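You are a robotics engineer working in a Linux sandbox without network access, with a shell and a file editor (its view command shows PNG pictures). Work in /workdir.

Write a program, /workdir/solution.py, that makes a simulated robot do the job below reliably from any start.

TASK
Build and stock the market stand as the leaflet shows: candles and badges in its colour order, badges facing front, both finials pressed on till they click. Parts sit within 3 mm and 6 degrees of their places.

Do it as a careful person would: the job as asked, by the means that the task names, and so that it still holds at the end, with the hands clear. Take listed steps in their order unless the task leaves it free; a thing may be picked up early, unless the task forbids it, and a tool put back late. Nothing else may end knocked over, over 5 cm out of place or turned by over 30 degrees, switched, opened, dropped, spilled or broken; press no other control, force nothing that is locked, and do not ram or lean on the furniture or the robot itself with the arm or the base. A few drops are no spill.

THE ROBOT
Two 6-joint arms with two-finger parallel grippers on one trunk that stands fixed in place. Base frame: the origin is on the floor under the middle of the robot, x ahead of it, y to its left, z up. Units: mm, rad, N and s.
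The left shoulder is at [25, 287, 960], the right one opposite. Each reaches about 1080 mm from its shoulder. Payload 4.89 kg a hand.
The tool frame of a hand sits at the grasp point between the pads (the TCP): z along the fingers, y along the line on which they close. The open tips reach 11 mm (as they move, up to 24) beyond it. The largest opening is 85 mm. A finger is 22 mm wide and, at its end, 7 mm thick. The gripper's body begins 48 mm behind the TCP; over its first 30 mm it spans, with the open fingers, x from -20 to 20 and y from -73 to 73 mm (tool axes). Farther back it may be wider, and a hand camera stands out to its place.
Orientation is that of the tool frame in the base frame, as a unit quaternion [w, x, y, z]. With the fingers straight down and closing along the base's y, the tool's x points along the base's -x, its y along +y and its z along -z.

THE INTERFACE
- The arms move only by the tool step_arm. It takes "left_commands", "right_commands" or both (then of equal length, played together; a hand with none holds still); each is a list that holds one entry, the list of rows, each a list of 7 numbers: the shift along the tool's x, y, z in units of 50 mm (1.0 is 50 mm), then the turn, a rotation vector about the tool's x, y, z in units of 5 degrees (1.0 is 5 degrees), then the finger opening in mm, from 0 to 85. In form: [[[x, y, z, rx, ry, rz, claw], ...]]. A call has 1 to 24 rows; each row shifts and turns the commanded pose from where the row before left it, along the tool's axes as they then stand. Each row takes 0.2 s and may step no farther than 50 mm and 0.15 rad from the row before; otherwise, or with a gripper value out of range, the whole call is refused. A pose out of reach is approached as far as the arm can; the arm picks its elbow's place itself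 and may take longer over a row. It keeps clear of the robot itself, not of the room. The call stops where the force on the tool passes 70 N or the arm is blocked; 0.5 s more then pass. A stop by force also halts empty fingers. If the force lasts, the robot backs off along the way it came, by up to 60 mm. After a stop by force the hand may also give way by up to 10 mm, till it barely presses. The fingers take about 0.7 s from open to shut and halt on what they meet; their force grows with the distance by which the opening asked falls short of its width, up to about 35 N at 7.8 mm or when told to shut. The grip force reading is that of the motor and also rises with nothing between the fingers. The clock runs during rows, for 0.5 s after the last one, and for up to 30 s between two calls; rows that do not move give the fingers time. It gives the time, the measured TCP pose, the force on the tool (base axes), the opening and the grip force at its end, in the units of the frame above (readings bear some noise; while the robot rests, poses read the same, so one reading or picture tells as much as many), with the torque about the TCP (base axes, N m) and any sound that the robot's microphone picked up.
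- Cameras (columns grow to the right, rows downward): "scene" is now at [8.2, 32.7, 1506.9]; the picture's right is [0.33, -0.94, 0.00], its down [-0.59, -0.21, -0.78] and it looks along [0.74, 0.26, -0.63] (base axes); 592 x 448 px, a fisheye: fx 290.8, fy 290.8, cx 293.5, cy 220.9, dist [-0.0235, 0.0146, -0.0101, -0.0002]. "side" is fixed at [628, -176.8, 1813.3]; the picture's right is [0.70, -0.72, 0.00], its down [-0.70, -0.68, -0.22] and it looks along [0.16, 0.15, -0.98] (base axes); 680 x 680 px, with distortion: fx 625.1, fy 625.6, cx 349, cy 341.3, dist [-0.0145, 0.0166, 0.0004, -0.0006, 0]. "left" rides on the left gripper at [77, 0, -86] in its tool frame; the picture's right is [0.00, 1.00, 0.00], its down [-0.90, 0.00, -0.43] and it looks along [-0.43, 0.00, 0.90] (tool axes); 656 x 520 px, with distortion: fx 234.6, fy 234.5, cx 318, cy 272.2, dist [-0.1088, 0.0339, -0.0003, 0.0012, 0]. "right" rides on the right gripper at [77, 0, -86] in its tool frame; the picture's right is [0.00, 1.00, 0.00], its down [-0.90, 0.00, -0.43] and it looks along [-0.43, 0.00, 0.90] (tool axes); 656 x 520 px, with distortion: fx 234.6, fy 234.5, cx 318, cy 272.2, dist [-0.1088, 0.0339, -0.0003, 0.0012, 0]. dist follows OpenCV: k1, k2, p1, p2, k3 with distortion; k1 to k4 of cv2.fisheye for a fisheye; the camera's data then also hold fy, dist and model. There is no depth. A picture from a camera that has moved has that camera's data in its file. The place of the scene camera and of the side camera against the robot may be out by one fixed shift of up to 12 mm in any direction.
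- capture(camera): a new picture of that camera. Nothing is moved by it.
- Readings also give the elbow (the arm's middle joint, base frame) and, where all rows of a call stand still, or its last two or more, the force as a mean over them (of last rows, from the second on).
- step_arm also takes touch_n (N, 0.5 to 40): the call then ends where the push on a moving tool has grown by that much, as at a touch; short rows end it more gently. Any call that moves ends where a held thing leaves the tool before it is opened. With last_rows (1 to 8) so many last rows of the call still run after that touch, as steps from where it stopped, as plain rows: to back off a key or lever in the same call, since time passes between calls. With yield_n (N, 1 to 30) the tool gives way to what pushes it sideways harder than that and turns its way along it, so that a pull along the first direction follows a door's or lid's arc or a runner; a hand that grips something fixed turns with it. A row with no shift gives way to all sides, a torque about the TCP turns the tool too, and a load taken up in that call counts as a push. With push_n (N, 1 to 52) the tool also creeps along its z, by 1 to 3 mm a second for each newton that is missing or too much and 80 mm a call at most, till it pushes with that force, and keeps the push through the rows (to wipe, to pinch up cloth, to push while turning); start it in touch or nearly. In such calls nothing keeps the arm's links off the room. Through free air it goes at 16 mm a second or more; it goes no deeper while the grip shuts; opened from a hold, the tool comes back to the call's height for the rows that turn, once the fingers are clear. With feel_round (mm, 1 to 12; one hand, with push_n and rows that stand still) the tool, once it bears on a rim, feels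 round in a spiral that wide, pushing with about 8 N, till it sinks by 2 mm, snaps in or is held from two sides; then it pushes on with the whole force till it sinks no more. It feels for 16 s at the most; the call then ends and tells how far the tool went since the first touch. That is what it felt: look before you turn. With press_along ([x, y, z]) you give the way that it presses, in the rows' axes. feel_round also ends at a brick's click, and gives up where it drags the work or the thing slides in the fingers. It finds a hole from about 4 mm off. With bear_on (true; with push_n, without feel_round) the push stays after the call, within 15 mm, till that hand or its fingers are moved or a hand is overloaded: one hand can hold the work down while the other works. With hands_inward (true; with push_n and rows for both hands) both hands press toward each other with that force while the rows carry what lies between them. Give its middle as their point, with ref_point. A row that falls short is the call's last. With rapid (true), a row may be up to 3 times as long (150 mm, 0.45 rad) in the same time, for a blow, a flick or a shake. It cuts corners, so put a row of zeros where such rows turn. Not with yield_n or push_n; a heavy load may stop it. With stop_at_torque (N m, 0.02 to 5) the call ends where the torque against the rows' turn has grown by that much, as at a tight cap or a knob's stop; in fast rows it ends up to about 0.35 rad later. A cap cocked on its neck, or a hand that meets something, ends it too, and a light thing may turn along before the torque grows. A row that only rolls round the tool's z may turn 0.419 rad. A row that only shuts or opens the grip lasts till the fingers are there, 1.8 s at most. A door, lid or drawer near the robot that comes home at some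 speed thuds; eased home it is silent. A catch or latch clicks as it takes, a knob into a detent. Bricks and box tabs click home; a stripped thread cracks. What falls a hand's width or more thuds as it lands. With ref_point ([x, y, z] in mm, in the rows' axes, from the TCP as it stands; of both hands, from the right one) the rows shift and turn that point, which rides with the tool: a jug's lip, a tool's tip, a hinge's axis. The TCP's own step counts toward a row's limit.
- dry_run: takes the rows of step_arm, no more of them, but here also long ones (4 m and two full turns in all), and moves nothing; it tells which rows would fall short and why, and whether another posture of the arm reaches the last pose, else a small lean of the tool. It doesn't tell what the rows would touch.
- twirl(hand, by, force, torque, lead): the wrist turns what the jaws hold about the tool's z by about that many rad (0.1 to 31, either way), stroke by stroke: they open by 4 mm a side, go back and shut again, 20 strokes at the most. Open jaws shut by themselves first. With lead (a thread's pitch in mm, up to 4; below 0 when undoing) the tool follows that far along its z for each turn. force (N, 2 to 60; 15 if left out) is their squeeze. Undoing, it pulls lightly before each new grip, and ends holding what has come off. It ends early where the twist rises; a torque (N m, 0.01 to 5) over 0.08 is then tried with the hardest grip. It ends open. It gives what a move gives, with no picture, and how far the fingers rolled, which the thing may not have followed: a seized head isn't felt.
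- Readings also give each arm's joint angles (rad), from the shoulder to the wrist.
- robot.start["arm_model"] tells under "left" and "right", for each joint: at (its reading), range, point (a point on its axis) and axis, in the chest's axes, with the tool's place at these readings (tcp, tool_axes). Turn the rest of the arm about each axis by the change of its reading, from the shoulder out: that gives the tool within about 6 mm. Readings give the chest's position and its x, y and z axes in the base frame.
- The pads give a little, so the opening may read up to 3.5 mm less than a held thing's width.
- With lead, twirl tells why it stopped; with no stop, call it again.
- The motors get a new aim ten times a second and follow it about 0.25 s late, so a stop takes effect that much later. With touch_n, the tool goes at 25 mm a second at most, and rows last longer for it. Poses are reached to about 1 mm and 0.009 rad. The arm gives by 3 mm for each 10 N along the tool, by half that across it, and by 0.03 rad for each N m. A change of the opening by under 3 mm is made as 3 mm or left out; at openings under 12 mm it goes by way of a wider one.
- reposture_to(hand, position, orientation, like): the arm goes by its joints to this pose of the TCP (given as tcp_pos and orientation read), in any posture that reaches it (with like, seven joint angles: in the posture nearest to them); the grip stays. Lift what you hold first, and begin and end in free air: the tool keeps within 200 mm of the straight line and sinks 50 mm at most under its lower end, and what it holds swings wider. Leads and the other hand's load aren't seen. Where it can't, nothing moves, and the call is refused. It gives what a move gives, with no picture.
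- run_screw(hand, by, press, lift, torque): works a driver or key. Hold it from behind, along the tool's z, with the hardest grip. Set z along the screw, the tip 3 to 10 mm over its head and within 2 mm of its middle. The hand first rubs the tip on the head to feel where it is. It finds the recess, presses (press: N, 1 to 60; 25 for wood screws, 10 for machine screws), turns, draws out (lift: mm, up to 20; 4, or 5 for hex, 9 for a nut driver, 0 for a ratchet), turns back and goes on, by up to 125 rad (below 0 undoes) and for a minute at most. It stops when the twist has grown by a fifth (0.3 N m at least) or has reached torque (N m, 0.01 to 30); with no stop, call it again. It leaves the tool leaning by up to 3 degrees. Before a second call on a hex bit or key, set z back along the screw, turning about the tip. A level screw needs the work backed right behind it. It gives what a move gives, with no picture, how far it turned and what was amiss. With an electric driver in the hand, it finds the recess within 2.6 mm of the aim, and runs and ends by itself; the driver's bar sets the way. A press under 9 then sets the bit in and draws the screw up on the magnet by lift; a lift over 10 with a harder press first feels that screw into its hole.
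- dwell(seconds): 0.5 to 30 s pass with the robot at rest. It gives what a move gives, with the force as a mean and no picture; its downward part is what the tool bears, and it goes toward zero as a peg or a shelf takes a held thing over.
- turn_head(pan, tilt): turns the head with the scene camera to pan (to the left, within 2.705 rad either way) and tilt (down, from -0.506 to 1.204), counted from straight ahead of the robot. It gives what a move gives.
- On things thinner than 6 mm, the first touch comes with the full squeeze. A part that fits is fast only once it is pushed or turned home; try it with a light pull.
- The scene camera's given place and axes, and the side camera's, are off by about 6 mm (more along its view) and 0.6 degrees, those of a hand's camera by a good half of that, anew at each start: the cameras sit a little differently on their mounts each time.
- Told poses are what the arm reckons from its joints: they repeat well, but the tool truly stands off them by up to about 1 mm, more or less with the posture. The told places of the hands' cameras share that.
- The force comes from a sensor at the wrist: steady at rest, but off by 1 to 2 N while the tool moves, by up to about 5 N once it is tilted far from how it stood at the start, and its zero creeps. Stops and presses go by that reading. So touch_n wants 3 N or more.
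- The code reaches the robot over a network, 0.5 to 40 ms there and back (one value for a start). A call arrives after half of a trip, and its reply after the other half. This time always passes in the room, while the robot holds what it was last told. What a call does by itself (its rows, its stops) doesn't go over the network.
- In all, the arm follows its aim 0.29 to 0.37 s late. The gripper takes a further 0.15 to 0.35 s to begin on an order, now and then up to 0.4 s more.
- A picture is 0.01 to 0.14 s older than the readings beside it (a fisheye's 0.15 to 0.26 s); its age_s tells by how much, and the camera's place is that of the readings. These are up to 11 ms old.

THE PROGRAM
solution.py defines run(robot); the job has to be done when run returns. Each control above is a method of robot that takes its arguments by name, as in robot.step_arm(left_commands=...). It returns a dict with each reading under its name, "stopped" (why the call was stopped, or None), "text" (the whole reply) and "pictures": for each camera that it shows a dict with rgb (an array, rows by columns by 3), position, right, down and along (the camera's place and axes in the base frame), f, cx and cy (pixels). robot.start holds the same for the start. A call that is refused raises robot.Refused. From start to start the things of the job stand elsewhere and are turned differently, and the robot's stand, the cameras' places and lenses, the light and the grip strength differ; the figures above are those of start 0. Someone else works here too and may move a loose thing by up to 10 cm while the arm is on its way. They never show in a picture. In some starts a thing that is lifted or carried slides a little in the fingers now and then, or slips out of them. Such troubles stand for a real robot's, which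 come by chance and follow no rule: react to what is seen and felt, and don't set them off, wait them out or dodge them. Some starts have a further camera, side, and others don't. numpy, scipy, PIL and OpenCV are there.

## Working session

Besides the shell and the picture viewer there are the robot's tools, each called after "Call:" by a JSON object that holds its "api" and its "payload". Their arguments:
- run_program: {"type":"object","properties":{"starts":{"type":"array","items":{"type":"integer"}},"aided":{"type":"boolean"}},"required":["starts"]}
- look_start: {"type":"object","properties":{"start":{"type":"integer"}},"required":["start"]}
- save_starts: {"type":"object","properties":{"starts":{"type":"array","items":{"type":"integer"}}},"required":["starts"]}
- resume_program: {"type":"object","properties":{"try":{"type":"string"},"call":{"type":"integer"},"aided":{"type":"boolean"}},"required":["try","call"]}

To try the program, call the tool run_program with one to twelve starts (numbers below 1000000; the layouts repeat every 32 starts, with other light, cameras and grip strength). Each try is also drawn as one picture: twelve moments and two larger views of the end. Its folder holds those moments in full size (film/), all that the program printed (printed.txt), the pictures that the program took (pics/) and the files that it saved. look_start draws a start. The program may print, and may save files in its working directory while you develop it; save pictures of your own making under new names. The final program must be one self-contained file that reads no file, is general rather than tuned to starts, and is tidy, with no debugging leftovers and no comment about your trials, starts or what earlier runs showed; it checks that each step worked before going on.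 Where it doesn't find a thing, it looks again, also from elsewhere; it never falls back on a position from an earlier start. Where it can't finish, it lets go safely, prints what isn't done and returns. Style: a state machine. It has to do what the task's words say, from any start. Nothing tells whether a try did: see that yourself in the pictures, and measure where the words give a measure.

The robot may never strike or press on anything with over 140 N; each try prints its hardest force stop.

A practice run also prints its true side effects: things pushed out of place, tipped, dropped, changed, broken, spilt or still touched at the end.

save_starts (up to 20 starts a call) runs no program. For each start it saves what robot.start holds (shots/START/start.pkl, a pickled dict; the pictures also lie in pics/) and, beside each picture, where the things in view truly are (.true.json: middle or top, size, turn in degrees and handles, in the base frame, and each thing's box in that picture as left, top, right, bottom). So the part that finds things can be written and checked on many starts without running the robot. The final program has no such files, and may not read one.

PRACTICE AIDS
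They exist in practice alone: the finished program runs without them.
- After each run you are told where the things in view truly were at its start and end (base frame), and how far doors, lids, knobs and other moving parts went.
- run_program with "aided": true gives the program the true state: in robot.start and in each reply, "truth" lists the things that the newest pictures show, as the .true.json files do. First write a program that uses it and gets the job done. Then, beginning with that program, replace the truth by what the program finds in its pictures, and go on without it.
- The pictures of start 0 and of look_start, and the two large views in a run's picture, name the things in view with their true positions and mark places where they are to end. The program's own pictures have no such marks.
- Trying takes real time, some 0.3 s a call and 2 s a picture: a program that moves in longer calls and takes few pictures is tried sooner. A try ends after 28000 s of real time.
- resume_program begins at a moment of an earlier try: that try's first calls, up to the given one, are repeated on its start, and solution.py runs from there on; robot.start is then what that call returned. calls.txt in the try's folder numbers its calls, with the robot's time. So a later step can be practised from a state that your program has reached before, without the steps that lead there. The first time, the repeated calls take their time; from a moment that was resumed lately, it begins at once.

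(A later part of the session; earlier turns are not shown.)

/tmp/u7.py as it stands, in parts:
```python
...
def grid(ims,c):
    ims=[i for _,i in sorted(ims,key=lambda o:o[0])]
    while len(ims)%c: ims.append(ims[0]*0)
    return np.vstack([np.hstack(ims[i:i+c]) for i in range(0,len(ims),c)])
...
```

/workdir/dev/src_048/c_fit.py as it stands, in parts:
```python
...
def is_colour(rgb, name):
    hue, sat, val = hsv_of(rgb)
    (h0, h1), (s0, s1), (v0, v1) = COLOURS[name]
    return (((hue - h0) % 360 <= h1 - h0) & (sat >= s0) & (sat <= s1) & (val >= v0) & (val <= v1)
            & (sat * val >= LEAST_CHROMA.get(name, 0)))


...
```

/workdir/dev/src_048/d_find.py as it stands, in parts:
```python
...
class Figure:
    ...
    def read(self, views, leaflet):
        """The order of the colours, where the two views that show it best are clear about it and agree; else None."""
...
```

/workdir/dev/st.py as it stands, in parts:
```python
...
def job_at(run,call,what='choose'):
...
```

```bash
cd /workdir && for s in 312 313 314 318 319; do echo == $s; grep -v '^\. ' runs/049_start$s/log.txt | sed -n '/DROP cream/,$p' | head -22 | cut -c1-220; done; cat dev/st.py dev/states.py dev/pic.py dev/lib.py
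```

```text
== 312
[779 1233s p170] DROP cream sign 164 [ 734.1  114.4 1008.8]
[781 1236s p170] TROUBLE bring dev drop
[786 1243s p171] again base [694.7  76.1 740. ] -90.9 [ 0.6 -0.7  0.   0.   0.   0.1] 1 0.69
[797 1256s p174] search [ 735.2  114.2 1008.2] 0.75 (54, 147)
[821 1290s p181] TROUBLE search the part is not to be seen
[824 1306s p182] again base [695.6  75.9 740. ] -90.9 [ 0.3  0.9  0.   0.   0.  -0. ] 1 0.9
[837 1325s p185] search [ 734.2  114.8 1012.3] 0.85 (54, 138)
[837 1325s p185] print 0.0
[871 1379s p195] TROUBLE search the part is not to be seen
[875 1393s p196] again base [695.9  75.5 740. ] -90.9 [0.4 0.3 0.  0.  0.  0. ] 1 0.68
[888 1412s p199] search [ 736.6  115.6 1011.3] 0.88 (56, 139)
[912 1444s p206] TROUBLE search the part is not to be seen
[915 1458s p207] again base [695.6  76.2 740. ] -90.9 [-0.7 -0.3  0.   0.   0.   0. ] 1 0.84
[928 1479s p210] search [ 736.6  115.6 1012.1] 0.9 (41, 147)
[954 1514s p217] TROUBLE search the part is not to be seen
[957 1529s p218] again base [695.7  76.1 740. ] -91.0 [ 0.   0.1  0.   0.   0.  -0.1] 1 0.92
[970 1549s p221] search [ 735.7  115.3 1011.9] 0.88 (54, 143)
[994 1580s p228] print 0.23
[1007 1614s p231] print 0.16
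[1007 1614s p231] found [776.7 106.3 822. ] [ 0.3  0.9 -0.4] [-0.8  0.  -0.6]
[1007 1614s p231] TROUBLE nudge no grip reaches both the part and its place
[1010 1648s p232] again base [694.9  76.8 740. ] -91.3 [-0.7 -0.8 -0.   0.   0.  -0.3] 1 0.95
== 313
[666 1089s p144] DROP cream sign 151 [ 750.6  179.2 1007.7]
[667 1090s p144] > heard: thud
[668 1092s p144] TROUBLE bring dev drop
[673 1099s p145] again base [691.1  98.2 740. ] -82.0 [ 0.4  0.  -0.   0.   0.   0.1] 1 0.97
[683 1113s p148] search [ 747.8  177.2 1011.3] 0.83 (40, 158)
[709 1146s p155] TROUBLE search the part is not to be seen
[712 1162s p156] again base [691.2  98.2 740. ] -82.1 [ 0.1  0.2 -0.   0.   0.  -0.1] 1 0.97
[724 1182s p159] search [ 746.9  176.7 1011.7] 0.84 (57, 197)
[724 1182s p159] print -0.28
[754 1234s p169] TROUBLE search the part is not to be seen
[757 1250s p170] again base [691.1  98.2 740. ] -82.0 [-0.  -0.2 -0.   0.   0.   0. ] 1 0.7
[770 1270s p173] search [ 746.6  176.7 1013.4] 0.84 (58, 200)
[770 1270s p173] print -0.43
[777 1287s p176] print 1.38
[777 1287s p176] found [867.1 325.1 761.6] [-0.9 -0.4 -0.1] [-0.1 -0.   1. ]
[777 1287s p176] == cream sign left [-35.   0. -90.] 2.1 [ 749.  -364.4  852. ]
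[786 1320s p178] grasp 36.0 [-0.3  0.1  0.6] [0.4 0.4 0.3]
[801 1354s p179] again tray [ 830.4 -205.6  740. ] -89.9 [ 0.4 -0.3  0.   0.  -0.   0. ] 1 1.0
[810 1366s p182] search [ 740.  -379.3  852.3] 0.94 (318, 343)
[810 1366s p182] == cream sign right [180.  34.   0.] 2.8 base
[821 1387s p184] grasp 16.0 [ 0.  -0.4 -0.2] [0.3 0.2 0.6]
[831 1404s p186] show [-0.1 -0.   0.4  0.3 -0.1 -0.4] [(85, 108), (132, 159)] [ 0.8 -0.1 -0.1]
== 314
[561 866s p124] DROP cream sign 146 [858.5 231.9 935.1]
[562 867s p124] > heard: thud
[563 869s p124] TROUBLE bring dev drop
[568 875s p125] again base [778.   30.1 740. ] -85.0 [ 0.8 -0.6 -0.  -0.   0.   0. ] 1 0.97
[577 890s p128] search [857.4 237.6 934.8] 0.74 (77, 355)
[600 920s p135] TROUBLE search the part is not to be seen
[603 935s p136] again base [778.8  29.8 740. ] -85.0 [ 0.4  0.8 -0.   0.   0.  -0. ] 1 0.97
[617 958s p139] search [857.9 238.1 934.9] 0.72 (65, 331)
[639 989s p146] TROUBLE search the part is not to be seen
[642 1003s p147] again base [778.9  30.  740. ] -84.9 [-0.3  0.2 -0.   0.   0.   0.1] 1 0.99
[655 1024s p150] search [858.5 237.8 935.3] 0.72 (69, 332)
[677 1053s p157] TROUBLE search the part is not to be seen
[680 1068s p158] again base [779.1  30.3 740. ] -85.0 [-0.3  0.2 -0.   0.   0.  -0.2] 1 0.97
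[691 1086s p161] search [858.7 238.2 935.6] 0.77 (53, 320)
[713 1116s p168] TROUBLE search the part is not to be seen
[716 1130s p169] again base [778.8  30.5 740. ] -85.0 [-0.2 -0.3 -0.   0.   0.   0. ] 1 0.97
[728 1149s p172] search [858.9 239.  935.8] 0.76 (47, 319)
[751 1181s p179] TROUBLE search the part is not to be seen
[754 1197s p180] again base [778.5  30.4 740. ] -85.0 [ 0.1 -0.3 -0.   0.   0.  -0. ] 1 0.98
[766 1216s p183] search [859.  239.3 935.7] 0.75 (49, 320)
[787 1247s p190] TROUBLE search the part is not to be seen
[790 1262s p191] again base [778.5  30.3 740. ] -85.0 [ 0.1 -0.  -0.   0.   0.   0. ] 1 0.98
== 318
[630 899s p129] DROP cream sign 141 [800.3 315.9 933.2]
[631 900s p129] > heard: thud
[632 902s p129] TROUBLE bring dev drop
[637 908s p130] again base [737.6  21.9 740. ] -2.9 [ 0.3 -0.7  0.   0.   0.   0. ] 1 0.79
[647 923s p133] search [800.1 315.9 931.5] 0.96 (82, 466)
[670 955s p140] TROUBLE search the part is not to be seen
[678 978s p143] again base [737.6  22.5 740. ] -3.0 [-0.   0.6 -0.  -0.   0.  -0. ] 3 0.86
[689 1009s p146] search [800.4 316.8 931.7] 0.96 (88, 467)
[712 1039s p153] TROUBLE search the part is not to be seen
[720 1059s p156] again base [737.6  22.5 740. ] -3.0 [-0.1  0.1  0.   0.  -0.  -0. ] 3 0.72
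[732 1091s p159] search [800.5 317.  932.2] 0.96 (90, 467)
[754 1122s p166] TROUBLE search the part is not to be seen
[762 1144s p169] again base [737.6  22.6 740. ] -2.9 [ 0.  0. -0.  0.  0.  0.] 3 0.77
[774 1175s p172] search [801.  317.  932.1] 0.97 (88, 466)
[797 1204s p179] TROUBLE search the part is not to be seen
[805 1224s p182] again base [737.7  22.4 740. ] -3.0 [ 0.1 -0.2  0.  -0.   0.  -0. ] 3 0.85
[817 1257s p185] search [800.7 317.1 931.6] 0.96 (82, 467)
[840 1285s p192] TROUBLE search the part is not to be seen
[848 1307s p195] again base [737.5  22.4 740. ] -3.0 [-0.2  0.   0.   0.  -0.   0. ] 3 0.72
[862 1339s p198] search [800.4 317.  932. ] 0.97 (84, 466)
[885 1366s p205] TROUBLE search the part is not to be seen
[893 1389s p208] again base [737.5  22.5 740. ] -2.9 [-0.   0.1 -0.   0.   0.   0. ] 3 0.75
== 319
[859 1314s p158] DROP cream sign 192 [793.8 257.7 983.4]
[860 1316s p158] > heard: thud
[861 1318s p158] TROUBLE bring dev drop
[866 1324s p159] again base [679.8  36.4 740. ] -90.0 [ 0.3  0.  -0.   0.   0.   0. ] 1 0.88
[877 1341s p162] search [780.1 263.5 990.4] 0.57 (34, 147)
[902 1373s p169] TROUBLE search the part is not to be seen
[906 1389s p170] again base [680.1  36.5 740. ] -90.0 [-0.1  0.3 -0.   0.   0.  -0. ] 1 0.9
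[919 1410s p173] search [778.6 263.8 990.4] 0.77 (14, 181)
[942 1442s p180] TROUBLE search the part is not to be seen
[945 1454s p181] again base [680.2  36.5 740. ] -89.9 [ 0.   0.1 -0.   0.   0.   0.1] 1 0.78
[958 1475s p184] search [778.3 264.7 989.4] 0.77 (14, 184)
[958 1475s p184] print -0.45
[967 1494s p187] print 1.12
[967 1494s p187] found [803.2 215.9 757.9] [ 0.1 -1.  -0.1] [-0.1 -0.1  1. ]
[967 1494s p187] == cream sign left [-28.   0. -90.] 3.7 [ 709.  -404.4  852. ]
[970 1513s p188] spot [ 0.8  2.4 -0.5 -0.1  0.   0.1] 1.0 (128, 128) 0.99
[976 1524s p189] grasp 36.0 [-0.1 -0.2  0.1] [0.4 0.3 0.1]
[991 1556s p190] again tray [ 829.6 -255.4  740. ] -90.0 [ 0.4  0.   0.  -0.   0.   0. ] 1 1.0
[999 1567s p193] search [ 701.5 -419.8  851.6] 0.97 (372, 410)
[999 1567s p193] == cream sign right [180.  34.   0.] 2.7 base
[1004 1578s p194] spot [-3.   1.9  0.2 -0.5  0.3 -0.4] 0.85 (61, 72) 1.0
[1010 1589s p195] grasp 16.1 [-0.4 -0.1  0.3] [ 0.2 -0.6  0.3]
exec(open('/workdir/dev/lib.py').read()); OFFLINE=0; log=lambda *a,**k:None
_ST={}
def states(run):
    if run not in _ST: _ST[run]=pickle.load(open(f'/workdir/dev/st/{run}.pkl','rb'))+(unpack(pickle.load(open(f'/workdir/runs/{run}/record.pkl','rb'))),)
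    return _ST[run]
def job_at(run,call,what='choose'):
    out,room,st=states(run); c=next(x for x in out if x['what']==what and x['call']>=call)
    r=R0(st); r.Refused=KeyError; J=Job(r); hands={h.name:h for h in J.hands}
    for n,(m,g,t) in c['hands'].items(): h=hands[n]; h.mount,h.gain,h.tool=m,g,t
    J.things=T=[Thing(k,col,P_) for k,col,P_,*_ in c['things']]; J.tray_places={}
    for t,(_,_,_,p,h,pv,pl,hm,tp) in zip(T,c['things']):
        t.parent=None if p is None else T[p]; t.holder=hands.get(h); t.pivot,t.play,t.home=pv,pl,hm
        if tp is not None: J.tray_places[t]=tp
    J.base,J.tray,J.leaflet=T[:3]; J.parts=T[3:]; J.area=c['area']; J.call=c['call']
    J.room_at=lambda s: room[tuple(np.moveaxis(np.clip(np.round((np.asarray(s)[...,:2]-(WORK_AREA[0][0],WORK_AREA[1][0]))/CELL).astype(int),0,np.array(room.shape)-1),-1,0))]
    J.steps=[]
    for s in leaflet_steps(J.base,'blue orange purple green'.split(),'yellow purple green red'.split()):
        for name,place,p in c['steps']:
            if name==str(s) and np.allclose(place,s.place): s.part=None if p is None else T[p]; J.steps.append(s)
    J.seen=[]
    for call,n,op,w in c['views']:
        v=View(hands[n],unpack(record(run)[call])['pictures'][n],op); v.wobble=w; J.seen.append(v)
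    return J,T[c['part']]
COL={'wood':(170,210,230),'cream':(220,240,240),'brown':(30,60,110),'amber':(30,130,210),'teal':(160,160,0),'pink':(220,170,240),'red':(0,0,220),'orange':(0,120,255),'yellow':(0,220,240),'green':(0,170,0),'blue':(220,60,0),'purple':(200,40,140)}
def sketch(J,part,solids=(),r=130,k=1.6,text=''):
    """top view round the part; x up, y left"""
    n=int(2*r*k); im=np.full((n,n,3),170,np.uint8); m=part.middle()
    px=lambda p:np.int32(np.round(np.c_[(m[1]-p[:,1]+r)*k,(m[0]-p[:,0]+r)*k]))
    bx=[(carry(t.world(),b[:3]+CORNERS*b[3:]),COL[t.colour]) for t in J.things for b in t.shape.boxes]
    for c,col in sorted(bx,key=lambda o:o[0][:,2].max()):
        h=cv2.convexHull(px(c)); cv2.fillConvexPoly(im,h,col); cv2.polylines(im,[h],True,(60,60,60))
    for T,bs,col in solids:
        for b in bs: cv2.polylines(im,[cv2.convexHull(px(carry(T,b[:3]+CORNERS*b[3:])))],True,col)
    cv2.putText(im,text,(3,14),0,.45,(0,0,0),1); im[0]=im[:,0]=0; return im
# states.py RUN...: replay runs with their own code; dump the world at each choose that has a loose part, and at each seek_part
import sys,pickle,os,numpy as np
for run in sys.argv[1:]:
    if os.path.exists(f'/workdir/dev/st/{run}.pkl'): continue
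    G={'__name__':'sol'}; exec(compile(open(f'/workdir/runs/{run}/solution.py').read(),'sol','exec'),G)
    G['OFFLINE']=1; G['log']=lambda *a,**k:None; G['print']=lambda *a,**k:None
    V=G['View']; init=V.__init__
    def vinit(s,*a): init(s,*a); s.call=G['CLOCK']['calls']
    V.__init__=vinit
    J=G['Job']; job=G['DropJob' if G.get('DROPS') else 'Job'](G['Recorder'](None,G['load_record'](run))); out=[]
    def dump(what,part,views=()):
        T=job.things
        out.append(dict(what=what,call=G['CLOCK']['calls'],part=T.index(part),
            things=[(t.kind,t.colour,t.pose,T.index(t.parent) if t.parent else None,t.holder.name if t.holder else None,t.pivot,t.play,t.home,job.tray_places.get(t)) for t in T],
            steps=[(str(s),s.place,T.index(s.part) if s.part else None) for s in job.steps],area=getattr(job,'area',None),
            views=[(v.call,v.hand.name,v.opening,v.wobble) for v in views],hands={h.name:(h.mount,h.gain,h.tool) for h in job.hands}))
    ch=J.choose
    def choose(s):
        if G['CLOCK']['calls']>1500: raise SystemError
        step=next((t for t in s.steps if not t.part),None)
        loose=[p for p in s.parts_for(step) if not p.parent] if step else []
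        if loose or (step and s.mishaps and s.parts_for(step)): dump('choose',(loose or s.parts_for(step))[0])
        return ch(s)
    J.choose=choose; sp=G['seek_part']
    def seek(views,part,*a): dump('seek',part,views); return sp(views,part,*a)
    G['seek_part']=seek
    try: job.run()
    except SystemError as e: pass
    pickle.dump((out,job.room_at(G['level_grid'](*G['WORK_AREA'],G['CELL'],740.))),open(f'/workdir/dev/st/{run}.pkl','wb')); print(run,len(out),G['CLOCK'],flush=True)
# pic.py RUN:CALL ... : raw pictures in a grid
import sys,pickle,glob,cv2,numpy as np
def rec(name):
    out=[]
    for path in sorted(glob.glob(f'/workdir/runs/{name}/record*.pkl')):
        with open(path,'rb') as f:
            try:
                while True: out.append(pickle.load(f))
            except EOFError: pass
    return out
ims=[];C={}
for a in sys.argv[1:]:
    r,c=a.split(':'); R=C.setdefault(r,None) or rec(r); C[r]=R; c=int(c)
    while not R[c].get('pictures') or R[c].get('call')!='capture': c-=1
    p=list(R[c]['pictures'].values())[0]; im=cv2.imdecode(np.frombuffer(p['rgb'],np.uint8),1)[:,:,::-1].copy()
    cv2.putText(im,f'{r}:{c}',(5,18),0,.6,(0,0,255),2); ims.append(im)
n=2 if len(ims)<=4 else 3
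while len(ims)%n: ims.append(ims[0]*0)
cv2.imwrite('/workdir/v/a.png',np.vstack([np.hstack(ims[i:i+n]) for i in range(0,len(ims),n)]))
import glob,pickle,sys,os,json,time
def source(skip=()): return ''.join(open(f).read() for f in sorted(glob.glob('/workdir/src/*.py')) if os.path.basename(f)[0] not in skip)
exec(compile(source(),'src','exec'))
np.set_printoptions(suppress=True,precision=2,linewidth=200)
class FakeRobot:
    def __init__(s,n): s.start=pickle.load(open(f'/workdir/shots/{n%32}/start.pkl','rb'))
def truth(n):
    th={}
    for f in glob.glob(f'/workdir/shots/{n%32}/pics/*.true.json'):
        for t in json.load(open(f))['things']: th[(t['name'],tuple(t['centre']))]=t
    return [th[k] for k in sorted(th)]
def draw(v,things,k=2,allt=None):
    im=cv2.resize(np.clip(v.rgb[:,:,::-1],0,255).astype(np.uint8),None,fx=k,fy=k,interpolation=cv2.INTER_CUBIC)
    for m in matches_of([v],things,allt or things,2):
        e,w,loc=m.errors()
        for p,ee in zip(v.lens(loc),e):
            c=(0,255,0) if abs(ee)<.5 else (0,200,255) if abs(ee)<1.2 else (0,0,255)
            cv2.circle(im,tuple(np.round(((p+.5)*k-.5)*8).astype(int)),7,c,-1,cv2.LINE_AA,3)
    return im
def grid(ims,c,name='/workdir/v/a.png'):
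    ims=list(ims)
    while len(ims)%c: ims.append(ims[0]*0)
    cv2.imwrite(name,np.vstack([np.hstack(ims[i:i+c]) for i in range(0,len(ims),c)]))
def P(x,y,z,yaw=0): return shift(x,y,z)@turn(EZ,yaw)
class R0:
    def __init__(s,st): s.start=st
SURV=[1,5,6,9,12,15,17,21,26,27,28,30]
def survey(n):
    st,sh=pickle.load(open(f'/workdir/runs/007_start{n}/shots.pkl','rb')); r=R0(st)
    H={k:Hand(r,k) for k in('left','right')}
    return H,[View(H[s['cam']],s,s['opening']) for s in sh]
KIND={'stall stand base':('base','wood'),'badge shelf':('badge shelf','teal'),'candle shelf':('candle shelf','pink'),'stall sign':('sign','cream')}
def true_things(n):
    out={}
    for t in truth(n):
        if t['name'] in KIND:
            k,c=KIND[t['name']]; x,y,z=t['centre']; T=P(x,y,z-t['size'][2]/2,t['yaw'])
            if k=='base': T=T@shift(0,1,0)
            out[k]=Thing(k,c,T); out[k].tilt=t['tilt']
    c=np.array([t['centre'] for t in truth(n) if t['name']=='stall candle']); yaw=[t['yaw'] for t in truth(n) if t['name']=='stall candle'][0]
    out['tray']=Thing('tray','wood',P(*c.mean(0)[:2],740,yaw)@shift(0,55,0))
    return out

exec(open('/workdir/dev/tail.py').read()); OFFLINE=1
_REC={}
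def record(run):
    if run not in _REC: _REC[run]=load_record(run)
    return _REC[run]
def cases(run):
    if not os.path.exists(f'/workdir/runs/{run}/cases.pkl'): os.system(f'python /workdir/dev/cases.py {run}')
    return pickle.load(open(f'/workdir/runs/{run}/cases.pkl','rb'))
class Case:
    def __init__(s,run,c,after=False):
        if isinstance(c,int): c=[x for x in cases(run) if x['call']==c][0]
        rec=record(run); s.c=c; s.hands={n:Hand(R0(rec[0]),n) for n in('left','right')}
        for n,(m,g,t) in c['hands'].items(): h=s.hands[n]; h.mount,h.gain,h.tool=m.copy(),g.copy(),t.copy()
        s.things=[Thing(k,col,(c['after'][i] if after else T).copy()) for i,(k,col,T,*_) in enumerate(c['things'])]
        for t,(_,_,_,p,h,pv) in zip(s.things,c['things']): t.parent=None if p is None else s.things[p]; t.holder=s.hands.get(h); t.pivot=pv
        s.free={s.things[i]:v for i,v in c['free'].items()}; s.part=None if c['part'] is None else s.things[c['part']]
        s.views=[]
        for call,n,op,w in c['views']:
            v=View(s.hands[n],unpack(rec[call])['pictures'][n],op); v.wobble=w.copy(); s.views.append(v)
        s.view=s.views[-1]; s.base=s.things[0]
    def fit(s): fit(s.views,s.free,s.things,*s.c['args'],**s.c['kw']); return s
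def crop(v,things,allt,point,r=80,k=4,dots=True):
    u=v.pixels(np.array([point]))[0]; im=draw(v,things if dots else [],k,allt)
    x,y=np.clip(u[0],r,656-r)*k,np.clip(u[1],r,520-r)*k
    return im[int(y-r*k):int(y-r*k)+2*r*k,int(x-r*k):int(x-r*k)+2*r*k]
```

```bash
cd /workdir && nproc; (for s in 312 313 314 318 319; do OMP_NUM_THREADS=1 OPENBLAS_NUM_THREADS=1 nohup python dev/states.py 049_start$s > /tmp/st$s.txt 2>&1 & done) ; python dev/pic.py 049_start312:793 049_start313:680 049_start314:573 049_start314:577 049_start318:643 049_start319:873; cat src/c_fit.py
```

```text
2
# ---------------------------------------------------------------------------
# Pictures, and fitting shapes to their edges
# ---------------------------------------------------------------------------

EDGE_NOISE = 0.8                # pixels; generous, as neighbouring samples err together
MOUNT_SPREAD = (4.0, 0.45)      # mm and degrees by which a camera may sit off its told place
POSE_SPREAD = (0.5, 0.1)        # the same for the pose that a picture was taken from

TABLE_COLOUR = np.array([163.0, 168.0, 161.0])      # what the table top is balanced to
BURNT = 245                                         # a channel that reads more may be brighter than it reads

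# Colour: hue range in degrees, saturation range, brightness range.
COLOURS = {
    "wood": ((20, 70), (0.09, 0.62), (90, 999)),
    "cream": ((-180, 180), (0.0, 0.45), (110, 999)),
    "white": ((-180, 180), (0.0, 0.135), (196, 999)),
    "grey": ((-180, 180), (0.0, 0.11), (50, 215)),
    "dark": ((-180, 180), (0.0, 1.0), (0, 150)),
    "reddish": ((-45, 12), (0.22, 1.0), (60, 999)),
    "greenish": ((90, 200), (0.14, 1.0), (30, 999)),
    "brown": ((5, 34), (0.25, 0.9), (18, 190)),
    "amber": ((16, 40), (0.45, 1.0), (70, 999)),
    "vivid amber": ((14, 40), (0.37, 1.0), (120, 999)),
    "teal": ((162, 198), (0.33, 1.0), (35, 999)),
    "pink": ((-72, -10), (0.06, 0.7), (70, 999)),
    "red": ((-14, 11), (0.45, 1.0), (45, 999)),
    "orange": ((14, 40), (0.55, 1.0), (60, 999)),
    "yellow": ((40, 64), (0.5, 1.0), (70, 999)),
    "green": ((95, 156), (0.3, 1.0), (25, 999)),
    "blue": ((204, 240), (0.4, 1.0), (30, 999)),
    "purple": ((250, 296), (0.3, 1.0), (30, 999)),
}
LEAST_CHROMA = {"vivid amber": 91}      # saturation times brightness; wood has less, both lit and shaded


def hsv_of(rgb):
    hsv = cv2.cvtColor(np.asarray(rgb, np.float32).reshape(-1, 1, 3), cv2.COLOR_RGB2HSV)
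    return [channel.reshape(rgb.shape[:-1]) for channel in hsv[:, 0].T]


def is_colour(rgb, name):
    hue, sat, val = hsv_of(rgb)
    (h0, h1), (s0, s1), (v0, v1) = COLOURS[name]
    return (((hue - h0) % 360 <= h1 - h0) & (sat >= s0) & (sat <= s1) & (val >= v0) & (val <= v1)
            & (sat * val >= LEAST_CHROMA.get(name, 0)))


def likeness(rgb, name):
    """From 0 to 1: how near colours are to the named one's hue, and how strong."""
    hue, sat, _ = hsv_of(rgb)
    off = (hue - np.mean(COLOURS[name][0]) + 180) % 360 - 180
    return np.exp(-(off / 24) ** 2) * np.clip((sat - 0.05) / 0.3, 0, 1)


def colour_cast(colours):
    """A camera's colour cast, from colours in a wide view of the table: its top has the commonest of the pale tints."""
    tints = np.sqrt(3) * unit((colours + 1) / TABLE_COLOUR)
    crowds = cKDTree(tints).query_ball_point(tints, 0.02, return_length=True)
    return tints[np.argmax(crowds * np.exp(-(np.ptp(tints, axis=1) / 0.17) ** 2))]


def balanced(rgb, gain):
    """A picture times a gain. A burnt-out channel stays the brightest; burnt-out white passes for pale wood too."""
    burnt, rgb = np.clip((rgb - BURNT) / 8, 0, 1), rgb * gain
    rgb += burnt * (rgb.max(2, keepdims=True) - rgb)
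    rgb[..., 2] -= burnt[..., 0] * burnt[..., 1] * np.maximum(rgb[..., 2] - 0.89 * rgb[..., 1], 0)
    return rgb


def level_grid(xs, ys, cell, z):
    x, y = np.meshgrid(np.arange(*xs, cell), np.arange(*ys, cell), indexing="ij")
    return np.stack([x, y, np.full_like(x, z)], -1)


def camera_pose(picture):
    u, _, vt = np.linalg.svd(np.array([picture["right"], picture["down"], picture["along"]], float).T)
    return pose(picture["position"], u @ vt)


class View:
    """A hand camera's picture with the pose that it was taken from."""

    def __init__(self, hand, picture, opening):
        self.hand, self.opening = hand, opening
        self.rgb = np.asarray(picture["rgb"], np.float32)
        self.told_tool = camera_pose(picture) @ inverse(hand.told_mount)
        self.focal = np.array([picture["f"], picture.get("fy", picture["f"])], float)
        self.centre = np.array([picture["cx"], picture["cy"]], float)
        self.dist = np.r_[picture.get("dist", []), np.zeros(5)][:5]
        self.wobble = np.zeros(6)
        self.balance()

    def balance(self):
        """Even out exposure and colour cast by the grey of the table top."""
        hand, points = self.hand, level_grid((620, 1060), (-520, 560), 10.0, TABLE_Z).reshape(-1, 3)
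        seen = self.colours(self.pixels(points[self.shows(points)]))
        seen = seen[seen.max(1) < BURNT]
        if hand.cast is None:
            hand.cast = colour_cast(seen)
        even = seen / hand.cast
        grey = seen[(even.min(1) > 0.78 * even.max(1)) & (even[:, 1] > even[:, 0] - 8)]
        if len(grey) > 300:
            hand.gain = (TABLE_COLOUR / np.median(grey, 0)).astype(np.float32)
        self.rgb = balanced(self.rgb, hand.gain)

    @property
    def eye(self):
        return nudged(self.told_tool @ self.hand.mount, self.wobble)

    @property
    def tool(self):
        return self.eye @ inverse(self.hand.mount)

    def lens(self, local):
        """Pixels of points given in the camera's axes."""
        k1, k2, p1, p2, k3 = self.dist
        depth = np.maximum(local[..., 2], 1.0)
        x, y = local[..., 0] / depth, local[..., 1] / depth
        r2 = np.minimum(x * x + y * y, 3.5)
        radial = 1 + r2 * (k1 + r2 * (k2 + r2 * k3))
        bent = np.stack([x * radial + 2 * p1 * x * y + p2 * (r2 + 2 * x * x),
                         y * radial + p1 * (r2 + 2 * y * y) + 2 * p2 * x * y], -1)
        return np.clip(bent, -9, 9) * self.focal + self.centre

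    def pixels(self, points):
        return self.lens(carry(inverse(self.eye), points))

    def inside(self, uv, margin=6):
        height, width = self.rgb.shape[:2]
        return ((uv[..., 0] > margin) & (uv[..., 0] < width - 1 - margin)
                & (uv[..., 1] > margin) & (uv[..., 1] < height - 1 - margin))

    def shows(self, points):
        """Which points are in the picture and not behind the gripper."""
        gripper = np.vstack([finger_boxes(self.opening), PALM])
        shown = self.inside(self.pixels(points))
        shown[shown] = ~hidden(self.eye[:3, 3], points[shown], [(self.tool, gripper)], 1.0, 2.0)
        return shown

    def moved_to(self, tool):
        """A stand-in for the view that the camera would have with the tool there."""
        view = copy.copy(self)
        view.told_tool, view.wobble = tool, np.zeros(6)
        return view

    def coverage(self, thing):
        """How much of a thing is in sight, and how large."""
        points = carry(thing.world(), thing.shape.rows[::3, :3])
        return (self.shows(points) / np.linalg.norm(points - self.eye[:3, 3], axis=1) ** 0.5).sum()

    def colours(self, uv):
        flat = uv.reshape(-1, 2).astype(np.float32)
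        padded = np.zeros((-(-max(len(flat), 1) // 512) * 512, 2), np.float32)
        padded[:len(flat)] = flat
        out = cv2.remap(self.rgb, padded.reshape(-1, 512, 2), None, cv2.INTER_LINEAR,
                        borderMode=cv2.BORDER_REPLICATE)
        return out.reshape(-1, 3)[:len(flat)].reshape(*uv.shape[:-1], 3)


def hidden(eye, points, solids, grow, slack):
    """Which points are hidden from eye by the solids, each a pose with its boxes."""
    blocked = np.zeros(len(points), bool)
    for T, boxes in solids:
        back = inverse(T)
        start = carry(back, eye)
        ray = carry(back, points) - start
        length = np.linalg.norm(ray, axis=1)
        ray = np.where(np.abs(ray) < 1e-6, 1e-6, ray)[:, None]
        half = np.maximum(boxes[:, 3:] + grow, 0.05)
        a, b = (boxes[:, :3] - half - start) / ray, (boxes[:, :3] + half - start) / ray
        enter, leave = np.minimum(a, b).max(2), np.maximum(a, b).min(2)
        blocked |= ((enter < leave) & (leave > 0) & (enter < (1 - slack / length)[:, None])).any(1)
    return blocked


def screens(view, thing, others):
    """The solids that may hide a thing: the other things, and the other hand if that holds it."""
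    hand = thing.holder
    return ([other.solid(view) for other in others if other is not thing]
            + (hand.solids(hand.tool, hand.opening) if hand and hand is not view.hand else []))


def visible_edges(view, thing, others):
    """A thing's edge samples that the view shows: rows, pixels, outward normals, creases and trust."""
    T, eye = thing.world(view), view.eye[:3, 3]
    local_eye = carry(inverse(T), eye)
    rows = thing.shape.edges_from(local_eye)
    sight = unit(local_eye - rows[:, :3])
    shows_a, shows_b = (sight * rows[:, 6:9]).sum(1) > 0.03, (sight * rows[:, 13:16]).sum(1) > 0.03
    keep = np.choose(rows[:, 20].astype(int), [shows_a | shows_b, shows_a ^ shows_b, shows_a, shows_a])
    keep &= view.shows(carry(T, rows[:, :3]))
    rows, shows_a, shows_b = rows[keep], shows_a[keep], shows_b[keep]
    world = carry(T, rows[:, :3])
    uv = view.pixels(world)
    along = view.pixels(carry(T, rows[:, :3] + rows[:, 3:6])) - uv
    normal = unit(along[:, ::-1] * (1, -1))
    width_a, width_b = [((view.pixels(carry(T, rows[:, :3] + rows[:, i:i + 3] * rows[:, i + 3:i + 4])) - uv)
                         * normal).sum(1) for i in (9, 16)]
    normal *= -np.sign(np.where(shows_a, width_a, width_b))[:, None]
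    narrow = (shows_a & (np.abs(width_a) < 2.2)) | (shows_b & (np.abs(width_b) < 2.2) & (rows[:, 20] == OUTLINE))
    narrow &= rows[:, 20] != BEND
    crease = shows_a & shows_b & (rows[:, 20] == OUTLINE)
    keep = (np.linalg.norm(along, axis=1) > 0.25) & ~(narrow & crease)
    keep &= ~hidden(eye, world, [(T, thing.shape.cores)], -0.4, 1.2)
    keep &= ~hidden(eye, world, screens(view, thing, others), 0.3, 3.0)
    trust = np.where(narrow, 0.4, 1.0) * np.where(crease, 0.6, 1.0)
    return rows[keep], uv[keep], normal[keep], crease[keep], trust[keep]


class Match:
    """For each of a thing's edge samples in a view, the edges within reach pixels that could be it."""

    def __init__(self, view, thing, others, reach):
        self.view, self.thing = view, thing
        rows, uv, self.normal, self.crease, trust = visible_edges(view, thing, others)
        self.points, kind = rows[:, :3], rows[:, 20]
        if len(rows) == 0:
            return
        across = np.arange(-reach - 3, reach + 3.1, 0.5)
        tangent = self.normal[:, ::-1] * (1, -1)
        grid = (uv[:, None, None] + across[None, :, None, None] * self.normal[:, None, None]
                + np.array([-1.5, -0.5, 0.5, 1.5])[None, None, :, None] * tangent[:, None, None])
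        profile = view.colours(grid).mean(2)
        slope = 2 * gaussian_filter1d(profile, 1.3, axis=1, order=1, mode="nearest")
        strength = np.linalg.norm(slope, axis=2)
        own = is_colour(profile, thing.colour)
        if (kind == PAINT).any():
            own = np.where((kind == PAINT)[:, None], is_colour(profile, "red"), own | is_colour(profile, "red"))
        here, before, after = strength[:, 6:-6], strength[:, 5:-7], strength[:, 7:-5]
        good = (here > before) & (here >= after) & (here > 4.0)
        good &= (kind != RIM)[:, None] | (slope[:, 6:-6].sum(2) < 0)
        # Light thrown up from below tints a held part and a candle's flank, so their colour counts for less.
        tinted = thing.holder or (thing.kind == "candle" and not thing.parent)
        score = good * here * np.where(own[:, 3:-9] | own[:, 1:-11], 1.0, 0.25 if tinted else 0.0)
        score = np.where(score > 0.3 * score.max(1, keepdims=True), score, 0.0)
        offset = across[6:-6] + 0.25 * (before - after) / np.minimum(before + after - 2 * here, -1e-6)
        best = np.argsort(-score, 1)[:, :3]
        score = np.take_along_axis(score, best, 1)
        self.found = ((uv * self.normal).sum(1)[:, None]
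                      + np.where(score > 0, np.take_along_axis(offset, best, 1), 1e3))
        self.trust = trust[:, None] * np.minimum(score / 15.0, 1.0)

    def errors(self):
        """Pixels from each sample to its nearest candidate, their weights, and the samples in the camera's axes."""
        local = carry(inverse(self.view.eye) @ self.thing.world(self.view), self.points)
        errors = self.found - (self.view.lens(local) * self.normal).sum(1)[:, None]
        nearest = np.abs(errors).argmin(1)[:, None]
        return np.take_along_axis(errors, nearest, 1)[:, 0], np.take_along_axis(self.trust, nearest, 1)[:, 0], local


def matches_of(views, things, others, reach):
    found = [Match(view, thing, others, reach) for view in views for thing in things]
    return [match for match in found if len(match.points)]


def outline_errors(views, things, others):
    """Pixels from each of the things' outline samples in sight to an edge of the pictures."""
    return np.abs([error for m in matches_of(views, things, others, 2) for error in m.errors()[0][~m.crease]])


def agreement(views, things, others):
    errors = outline_errors(views, things, others)
    return (errors < 1.2).sum() / max(len(errors), 10)


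def merit(views, things, others):
    return np.maximum(1 - (outline_errors(views, things, others) / 1.3) ** 2, -0.5).sum()


def presence(views, thing, others, unseen=0.0, shade=None):
    """The share of a thing's body that has its colour, or this shade, where the views show it other than edge-on."""
    coloured = in_sight = 0.0
    for view in views:
        points = carry(thing.world(view), thing.shape.body)
        uv = view.pixels(points)
        if np.linalg.eigvalsh(np.cov(uv.T))[0] > 1.5:
            seen = view.shows(points) & ~hidden(view.eye[:3, 3], points, screens(view, thing, others), 0.0, 1.0)
            in_sight += seen.mean()
            coloured += (seen & is_colour(view.colours(uv), shade or thing.colour)).mean()
    return coloured / in_sight if in_sight > 0.1 else unseen


def is_missing(views, thing, others):
    return presence(views, thing, others, unseen=1.0) < 0.3


def fit(views, free, others, reaches=(6, 3, 2), calibrate=False):
    """Move things until their edges lie on those of the pictures.

    free maps each thing to the spread that its pose may have: mm along and degrees about its
    own axes. With calibrate the cameras' mounts move too.
    """
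    hands = list(dict.fromkeys(view.hand for view in views)) if calibrate else []
    owners = {**free, **dict.fromkeys(views, POSE_SPREAD), **dict.fromkeys(hands, MOUNT_SPREAD)}
    column = {owner: slice(6 * i, 6 * i + 6) for i, owner in enumerate(owners)}
    spread = np.array([np.repeat(values, 6 // len(values)) for values in owners.values()], float)
    stiffness = 1 / np.maximum(np.c_[spread[:, :3], np.radians(spread[:, 3:])].ravel(), 1e-6) ** 2
    start = {thing: (thing.pose if thing.home is None else thing.home) @ pose(thing.pivot) for thing in free}

    for reach in reaches:
        matches = matches_of(views, free, others, reach)
        for cutoff in np.geomspace(reach + 1.0, max(1.2, reach / 3), 4):
            drift = np.concatenate([twist_between(start[t], t.pose @ pose(t.pivot)) for t in free]
                                   + [v.wobble for v in views] + [twist_between(h.told_mount, h.mount) for h in hands])
            H, g = np.diag(stiffness), -stiffness * drift
            for match in matches:
                view = match.view
                error, weight, local = match.errors()
                weight = weight * np.maximum(1 - (error / cutoff) ** 2, 0) ** 2 / EDGE_NOISE ** 2
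                uv = view.lens(local)
                slope = np.stack([((view.lens(local + 0.05 * e) - uv) * match.normal).sum(1) / 0.05
                                  for e in np.eye(3)], 1)
                blocks = {}
                for thing in match.thing.lineage():
                    if thing in free:
                        frame = inverse(view.eye) @ thing.world(view) @ pose(thing.pivot)
                        own = slope @ frame[:3, :3]
                        blocks[thing] = np.c_[own, np.cross(carry(inverse(frame), local), own)]
                if match.thing.holder is not view.hand:
                    for owner in (view, view.hand) if calibrate else (view,):
                        blocks[owner] = -np.c_[slope, np.cross(local, slope)]
                J, used = np.hstack(list(blocks.values())), np.r_[tuple(column[owner] for owner in blocks)]
                H[np.ix_(used, used)] += J.T @ (J * weight[:, None])
                g[used] += J.T @ (weight * np.clip(error, -50, 50))
            step = np.linalg.solve(H, g)
            for thing in free:
                thing.pose = nudged(thing.pose @ pose(thing.pivot), step[column[thing]]) @ pose(-thing.pivot)
            for view in views:
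                view.wobble = view.wobble + step[column[view]]
            for hand in hands:
                hand.mount = nudged(hand.mount, step[column[hand]])


def refit(views, lead, starts, spread, others, reaches):
    """Fit a thing, with what it carries, from other starting poses; it takes the best if that is clearly better."""
    group = [thing for thing in others if lead in thing.lineage()]
    free = {**{thing: thing.play for thing in group}, lead: spread}

    def state():
        return [thing.pose for thing in group], [view.wobble for view in views], lead.home

    def restore(poses, wobbles, home):
        lead.home = home
        for thing, T in zip(group, poses):
            thing.pose = T
        for view, wobble in zip(views, wobbles):
            view.wobble = wobble

    first = best = state()
    most = merit(views, group, others)
    most += 4 + 0.1 * abs(most)
    for start in starts:
        restore(first[0], [np.zeros(6)] * len(views), None)
        lead.pose = start
        fit(views, free, others, reaches)
        lead.home = None if first[2] is None else lead.pose
        score = merit(views, group, others)
        if score > most:
            best, most = state(), score
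    restore(*best)
    return best is not first
```

View /workdir/v/a.png

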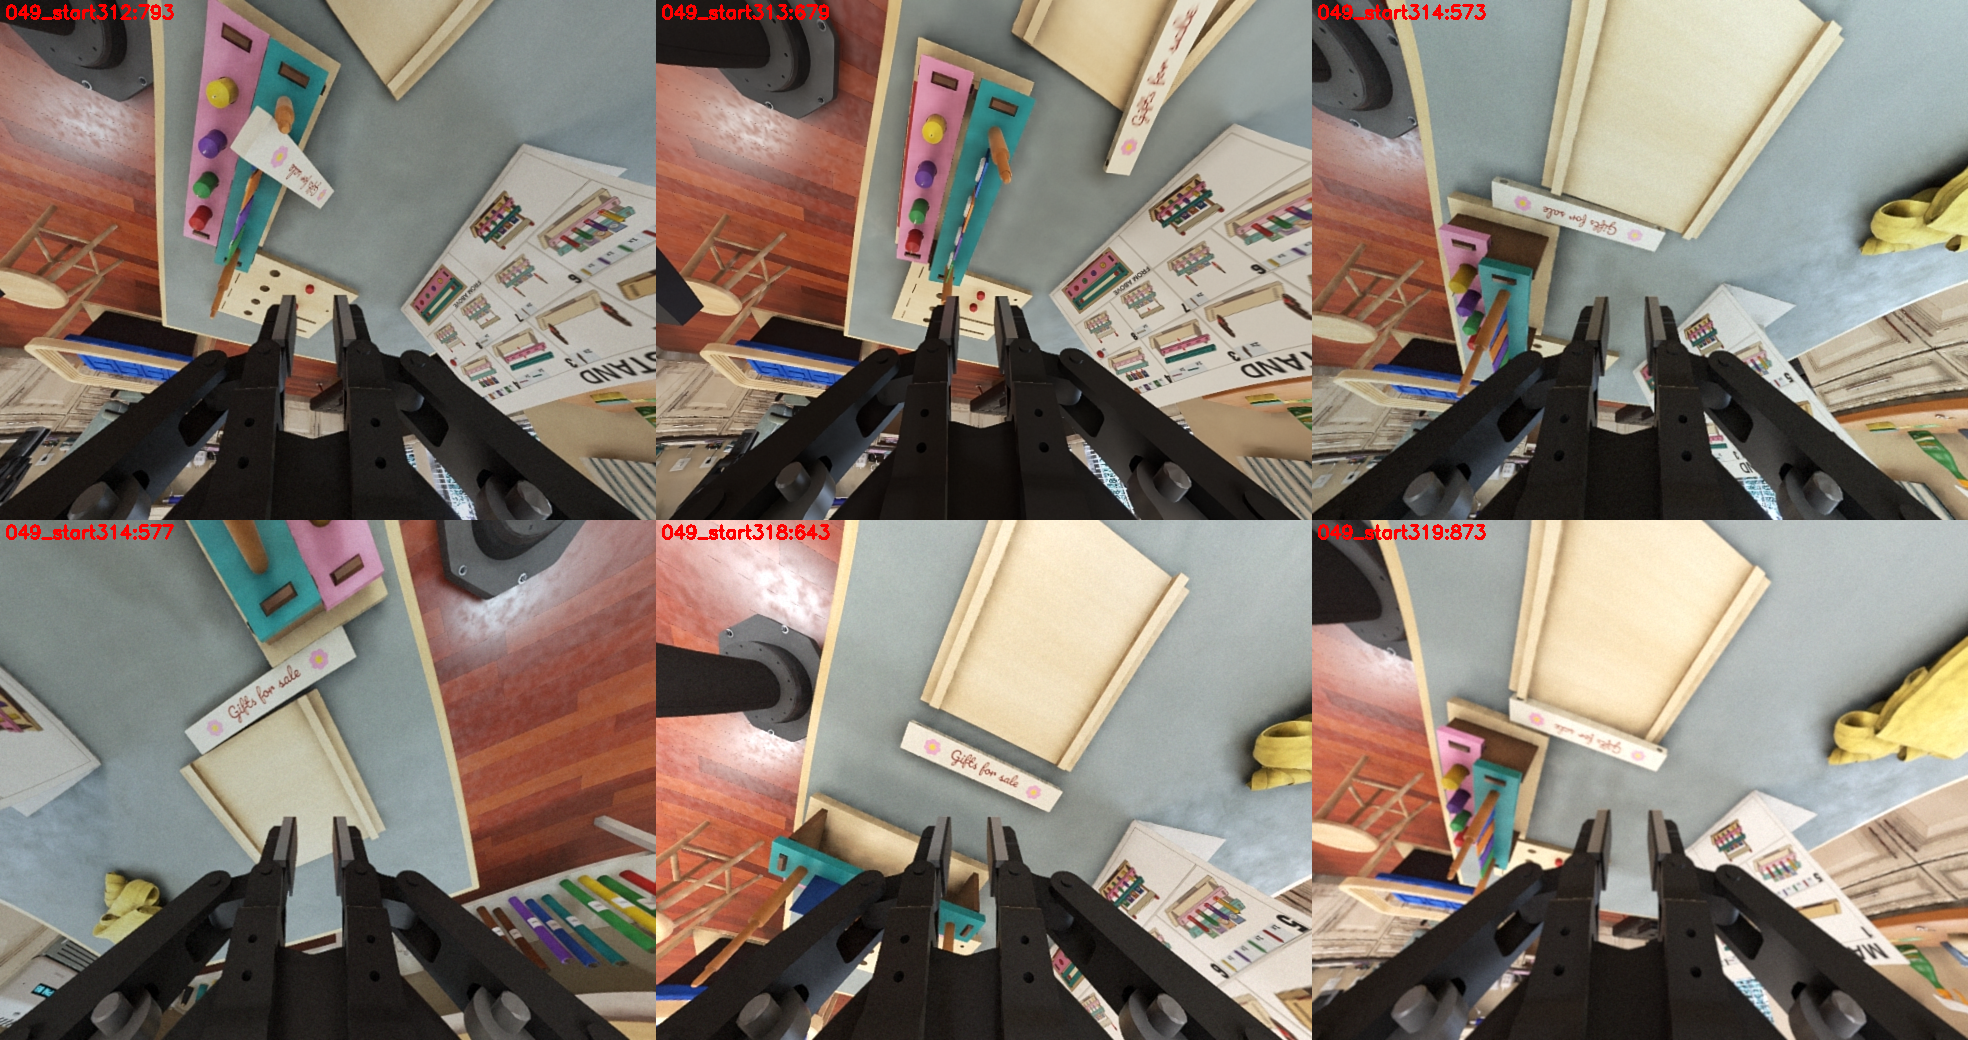

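```bash
cd /workdir && grep -n -i "sign" -B1 -A6 src/b_shapes.py | sed -n 1,70p; sleep 420; cat /tmp/st31*.txt
```

```text
84-            for corner, *ends in zip(points[1:], points, points[2:]):
85:                faces = [(sign * np.cross(along, unit(end - corner)), unit(end - corner), np.linalg.norm(end - corner))
86:                         for sign, end in zip((-1, 1), ends)]
87-                self.sample(corner, along, *faces, BEND)
88-        return self
89-
90-    def mark(self, xs, ys, z, colour, weight, T=np.eye(4)):
91-        """A grid of marks that share the weight."""
92-        points = [(x, y, z) for x in xs for y in ys]
--
119-            grazing = (r0 + (r1 - r0) * (eye[2] - z0) / (z1 - z0)) / max(reach, 1e-6)
120:            for sign in (-1, 1) if abs(grazing) < 0.85 else ():
121:                out = spin(sign * np.arccos(grazing) * EZ) @ front
122-                sight = unit(eye - r0 * out - z0 * EZ)
123-                flanks.edge(r0 * out + z0 * EZ, r1 * out + z1 * EZ,
124-                            (sight, -out, r0 + r1), (-sight, -out, r0 + r1), step=2.5)
125-        return np.vstack([self.rows, *flanks.rows])
126-
127-
--
199-
200:def sign_shape():
201-    shape = Shape().block(224, 16, 36).bore(-100, 0, 4.35, 0, 36).bore(100, 0, 4.35, 0, 36)
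202-    return shape.mark_top(224, 16, 36, "white", ring=0.7).mark((-100, 100), (0,), 36, "dark", 0.2)
203-
204-
205-def badge_shape():
206-    """A coloured card with a white button on its front."""
--
248-    "badge shelf": shelf_shape("teal"),
249:    "sign": sign_shape(),
250-    "badge": badge_shape(),
251-    "candle": candle_shape(),
252-    "post": Shape().turned(3.5, 0, 11, (-1,)).turned(7, 11, 81).turned(4, 81, 118, (1,)).turned(2.6, 118, 127, (1,)),
253-    "finial": finial_shape(),
254-}.items()}
255-
049_start313 23 {'calls': 928, 't': 1552.2, 'pics': 203}
049_start314 29 {'calls': 909, 't': 1481.8, 'pics': 226}
049_start319 18 {'calls': 1115, 't': 1748.7, 'pics': 214}
```

```bash
cd /workdir && sed -n 88,112p src/b_shapes.py; cat > /tmp/a.py <<'E'
exec(open('/workdir/dev/st.py').read())
ims=[]
for run,call in (('049_start313',680),('049_start314',575),('049_start319',875)):
    J,p=job_at(run,call,'seek')
    for v in J.seen[:3]:
        im=np.clip(v.rgb[:,:,::-1],0,255).astype(np.uint8).copy()
        im[is_colour(v.rgb,'white')]=(255,0,0); im[is_colour(v.rgb,'pink')]=(0,255,0)
        ims.append(im)
grid(ims,3)
E
python /tmp/a.py; cat /tmp/st31*.txt; ls dev/st | wc -l
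```

```text
        return self

    def mark(self, xs, ys, z, colour, weight, T=np.eye(4)):
        """A grid of marks that share the weight."""
        points = [(x, y, z) for x in xs for y in ys]
        self.marks += [(carry(T, p), colour, weight / len(points)) for p in points]
        return self

    def mark_top(self, length, width, z, colour, ring=0.5):
        """Marks just inside a top face, and just outside it, where its colour ends."""
        x, y = length / 2, width / 2
        xs, ys = np.linspace(5 - x, x - 5, 11), np.linspace(4 - y, y - 4, 2 + int(width / 45))
        self.mark(xs, ys, z, colour, 1.0)
        return self.mark(xs, (-y - 8, y + 8), z, colour, -ring).mark((-x - 8, x + 8), ys, z, colour, -ring / 2)

    def done(self):
        self.rows, self.boxes, self.cores = np.array(self.rows), np.array(self.boxes), np.array(self.cores)
        self.corners = (self.boxes[:, None, :3] + CORNERS * self.boxes[:, None, 3:]).reshape(-1, 3)
        self.middle = (self.corners.min(0) + self.corners.max(0)) / 2
        volumes, spots = self.cores[:, 3:].prod(1) + 1e-9, qmc.Halton(4, scramble=False).random(200)
        cores = self.cores[np.searchsorted(np.cumsum(volumes) / volumes.sum(), spots[:, 0])]
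        body = cores[:, :3] + (1.8 * spots[:, 1:] - 0.9) * cores[:, 3:]
        self.body = body[self.is_plain(body)][:96]
        return self

049_start313 23 {'calls': 928, 't': 1552.2, 'pics': 203}
049_start314 29 {'calls': 909, 't': 1481.8, 'pics': 226}
049_start319 18 {'calls': 1115, 't': 1748.7, 'pics': 214}
34
```

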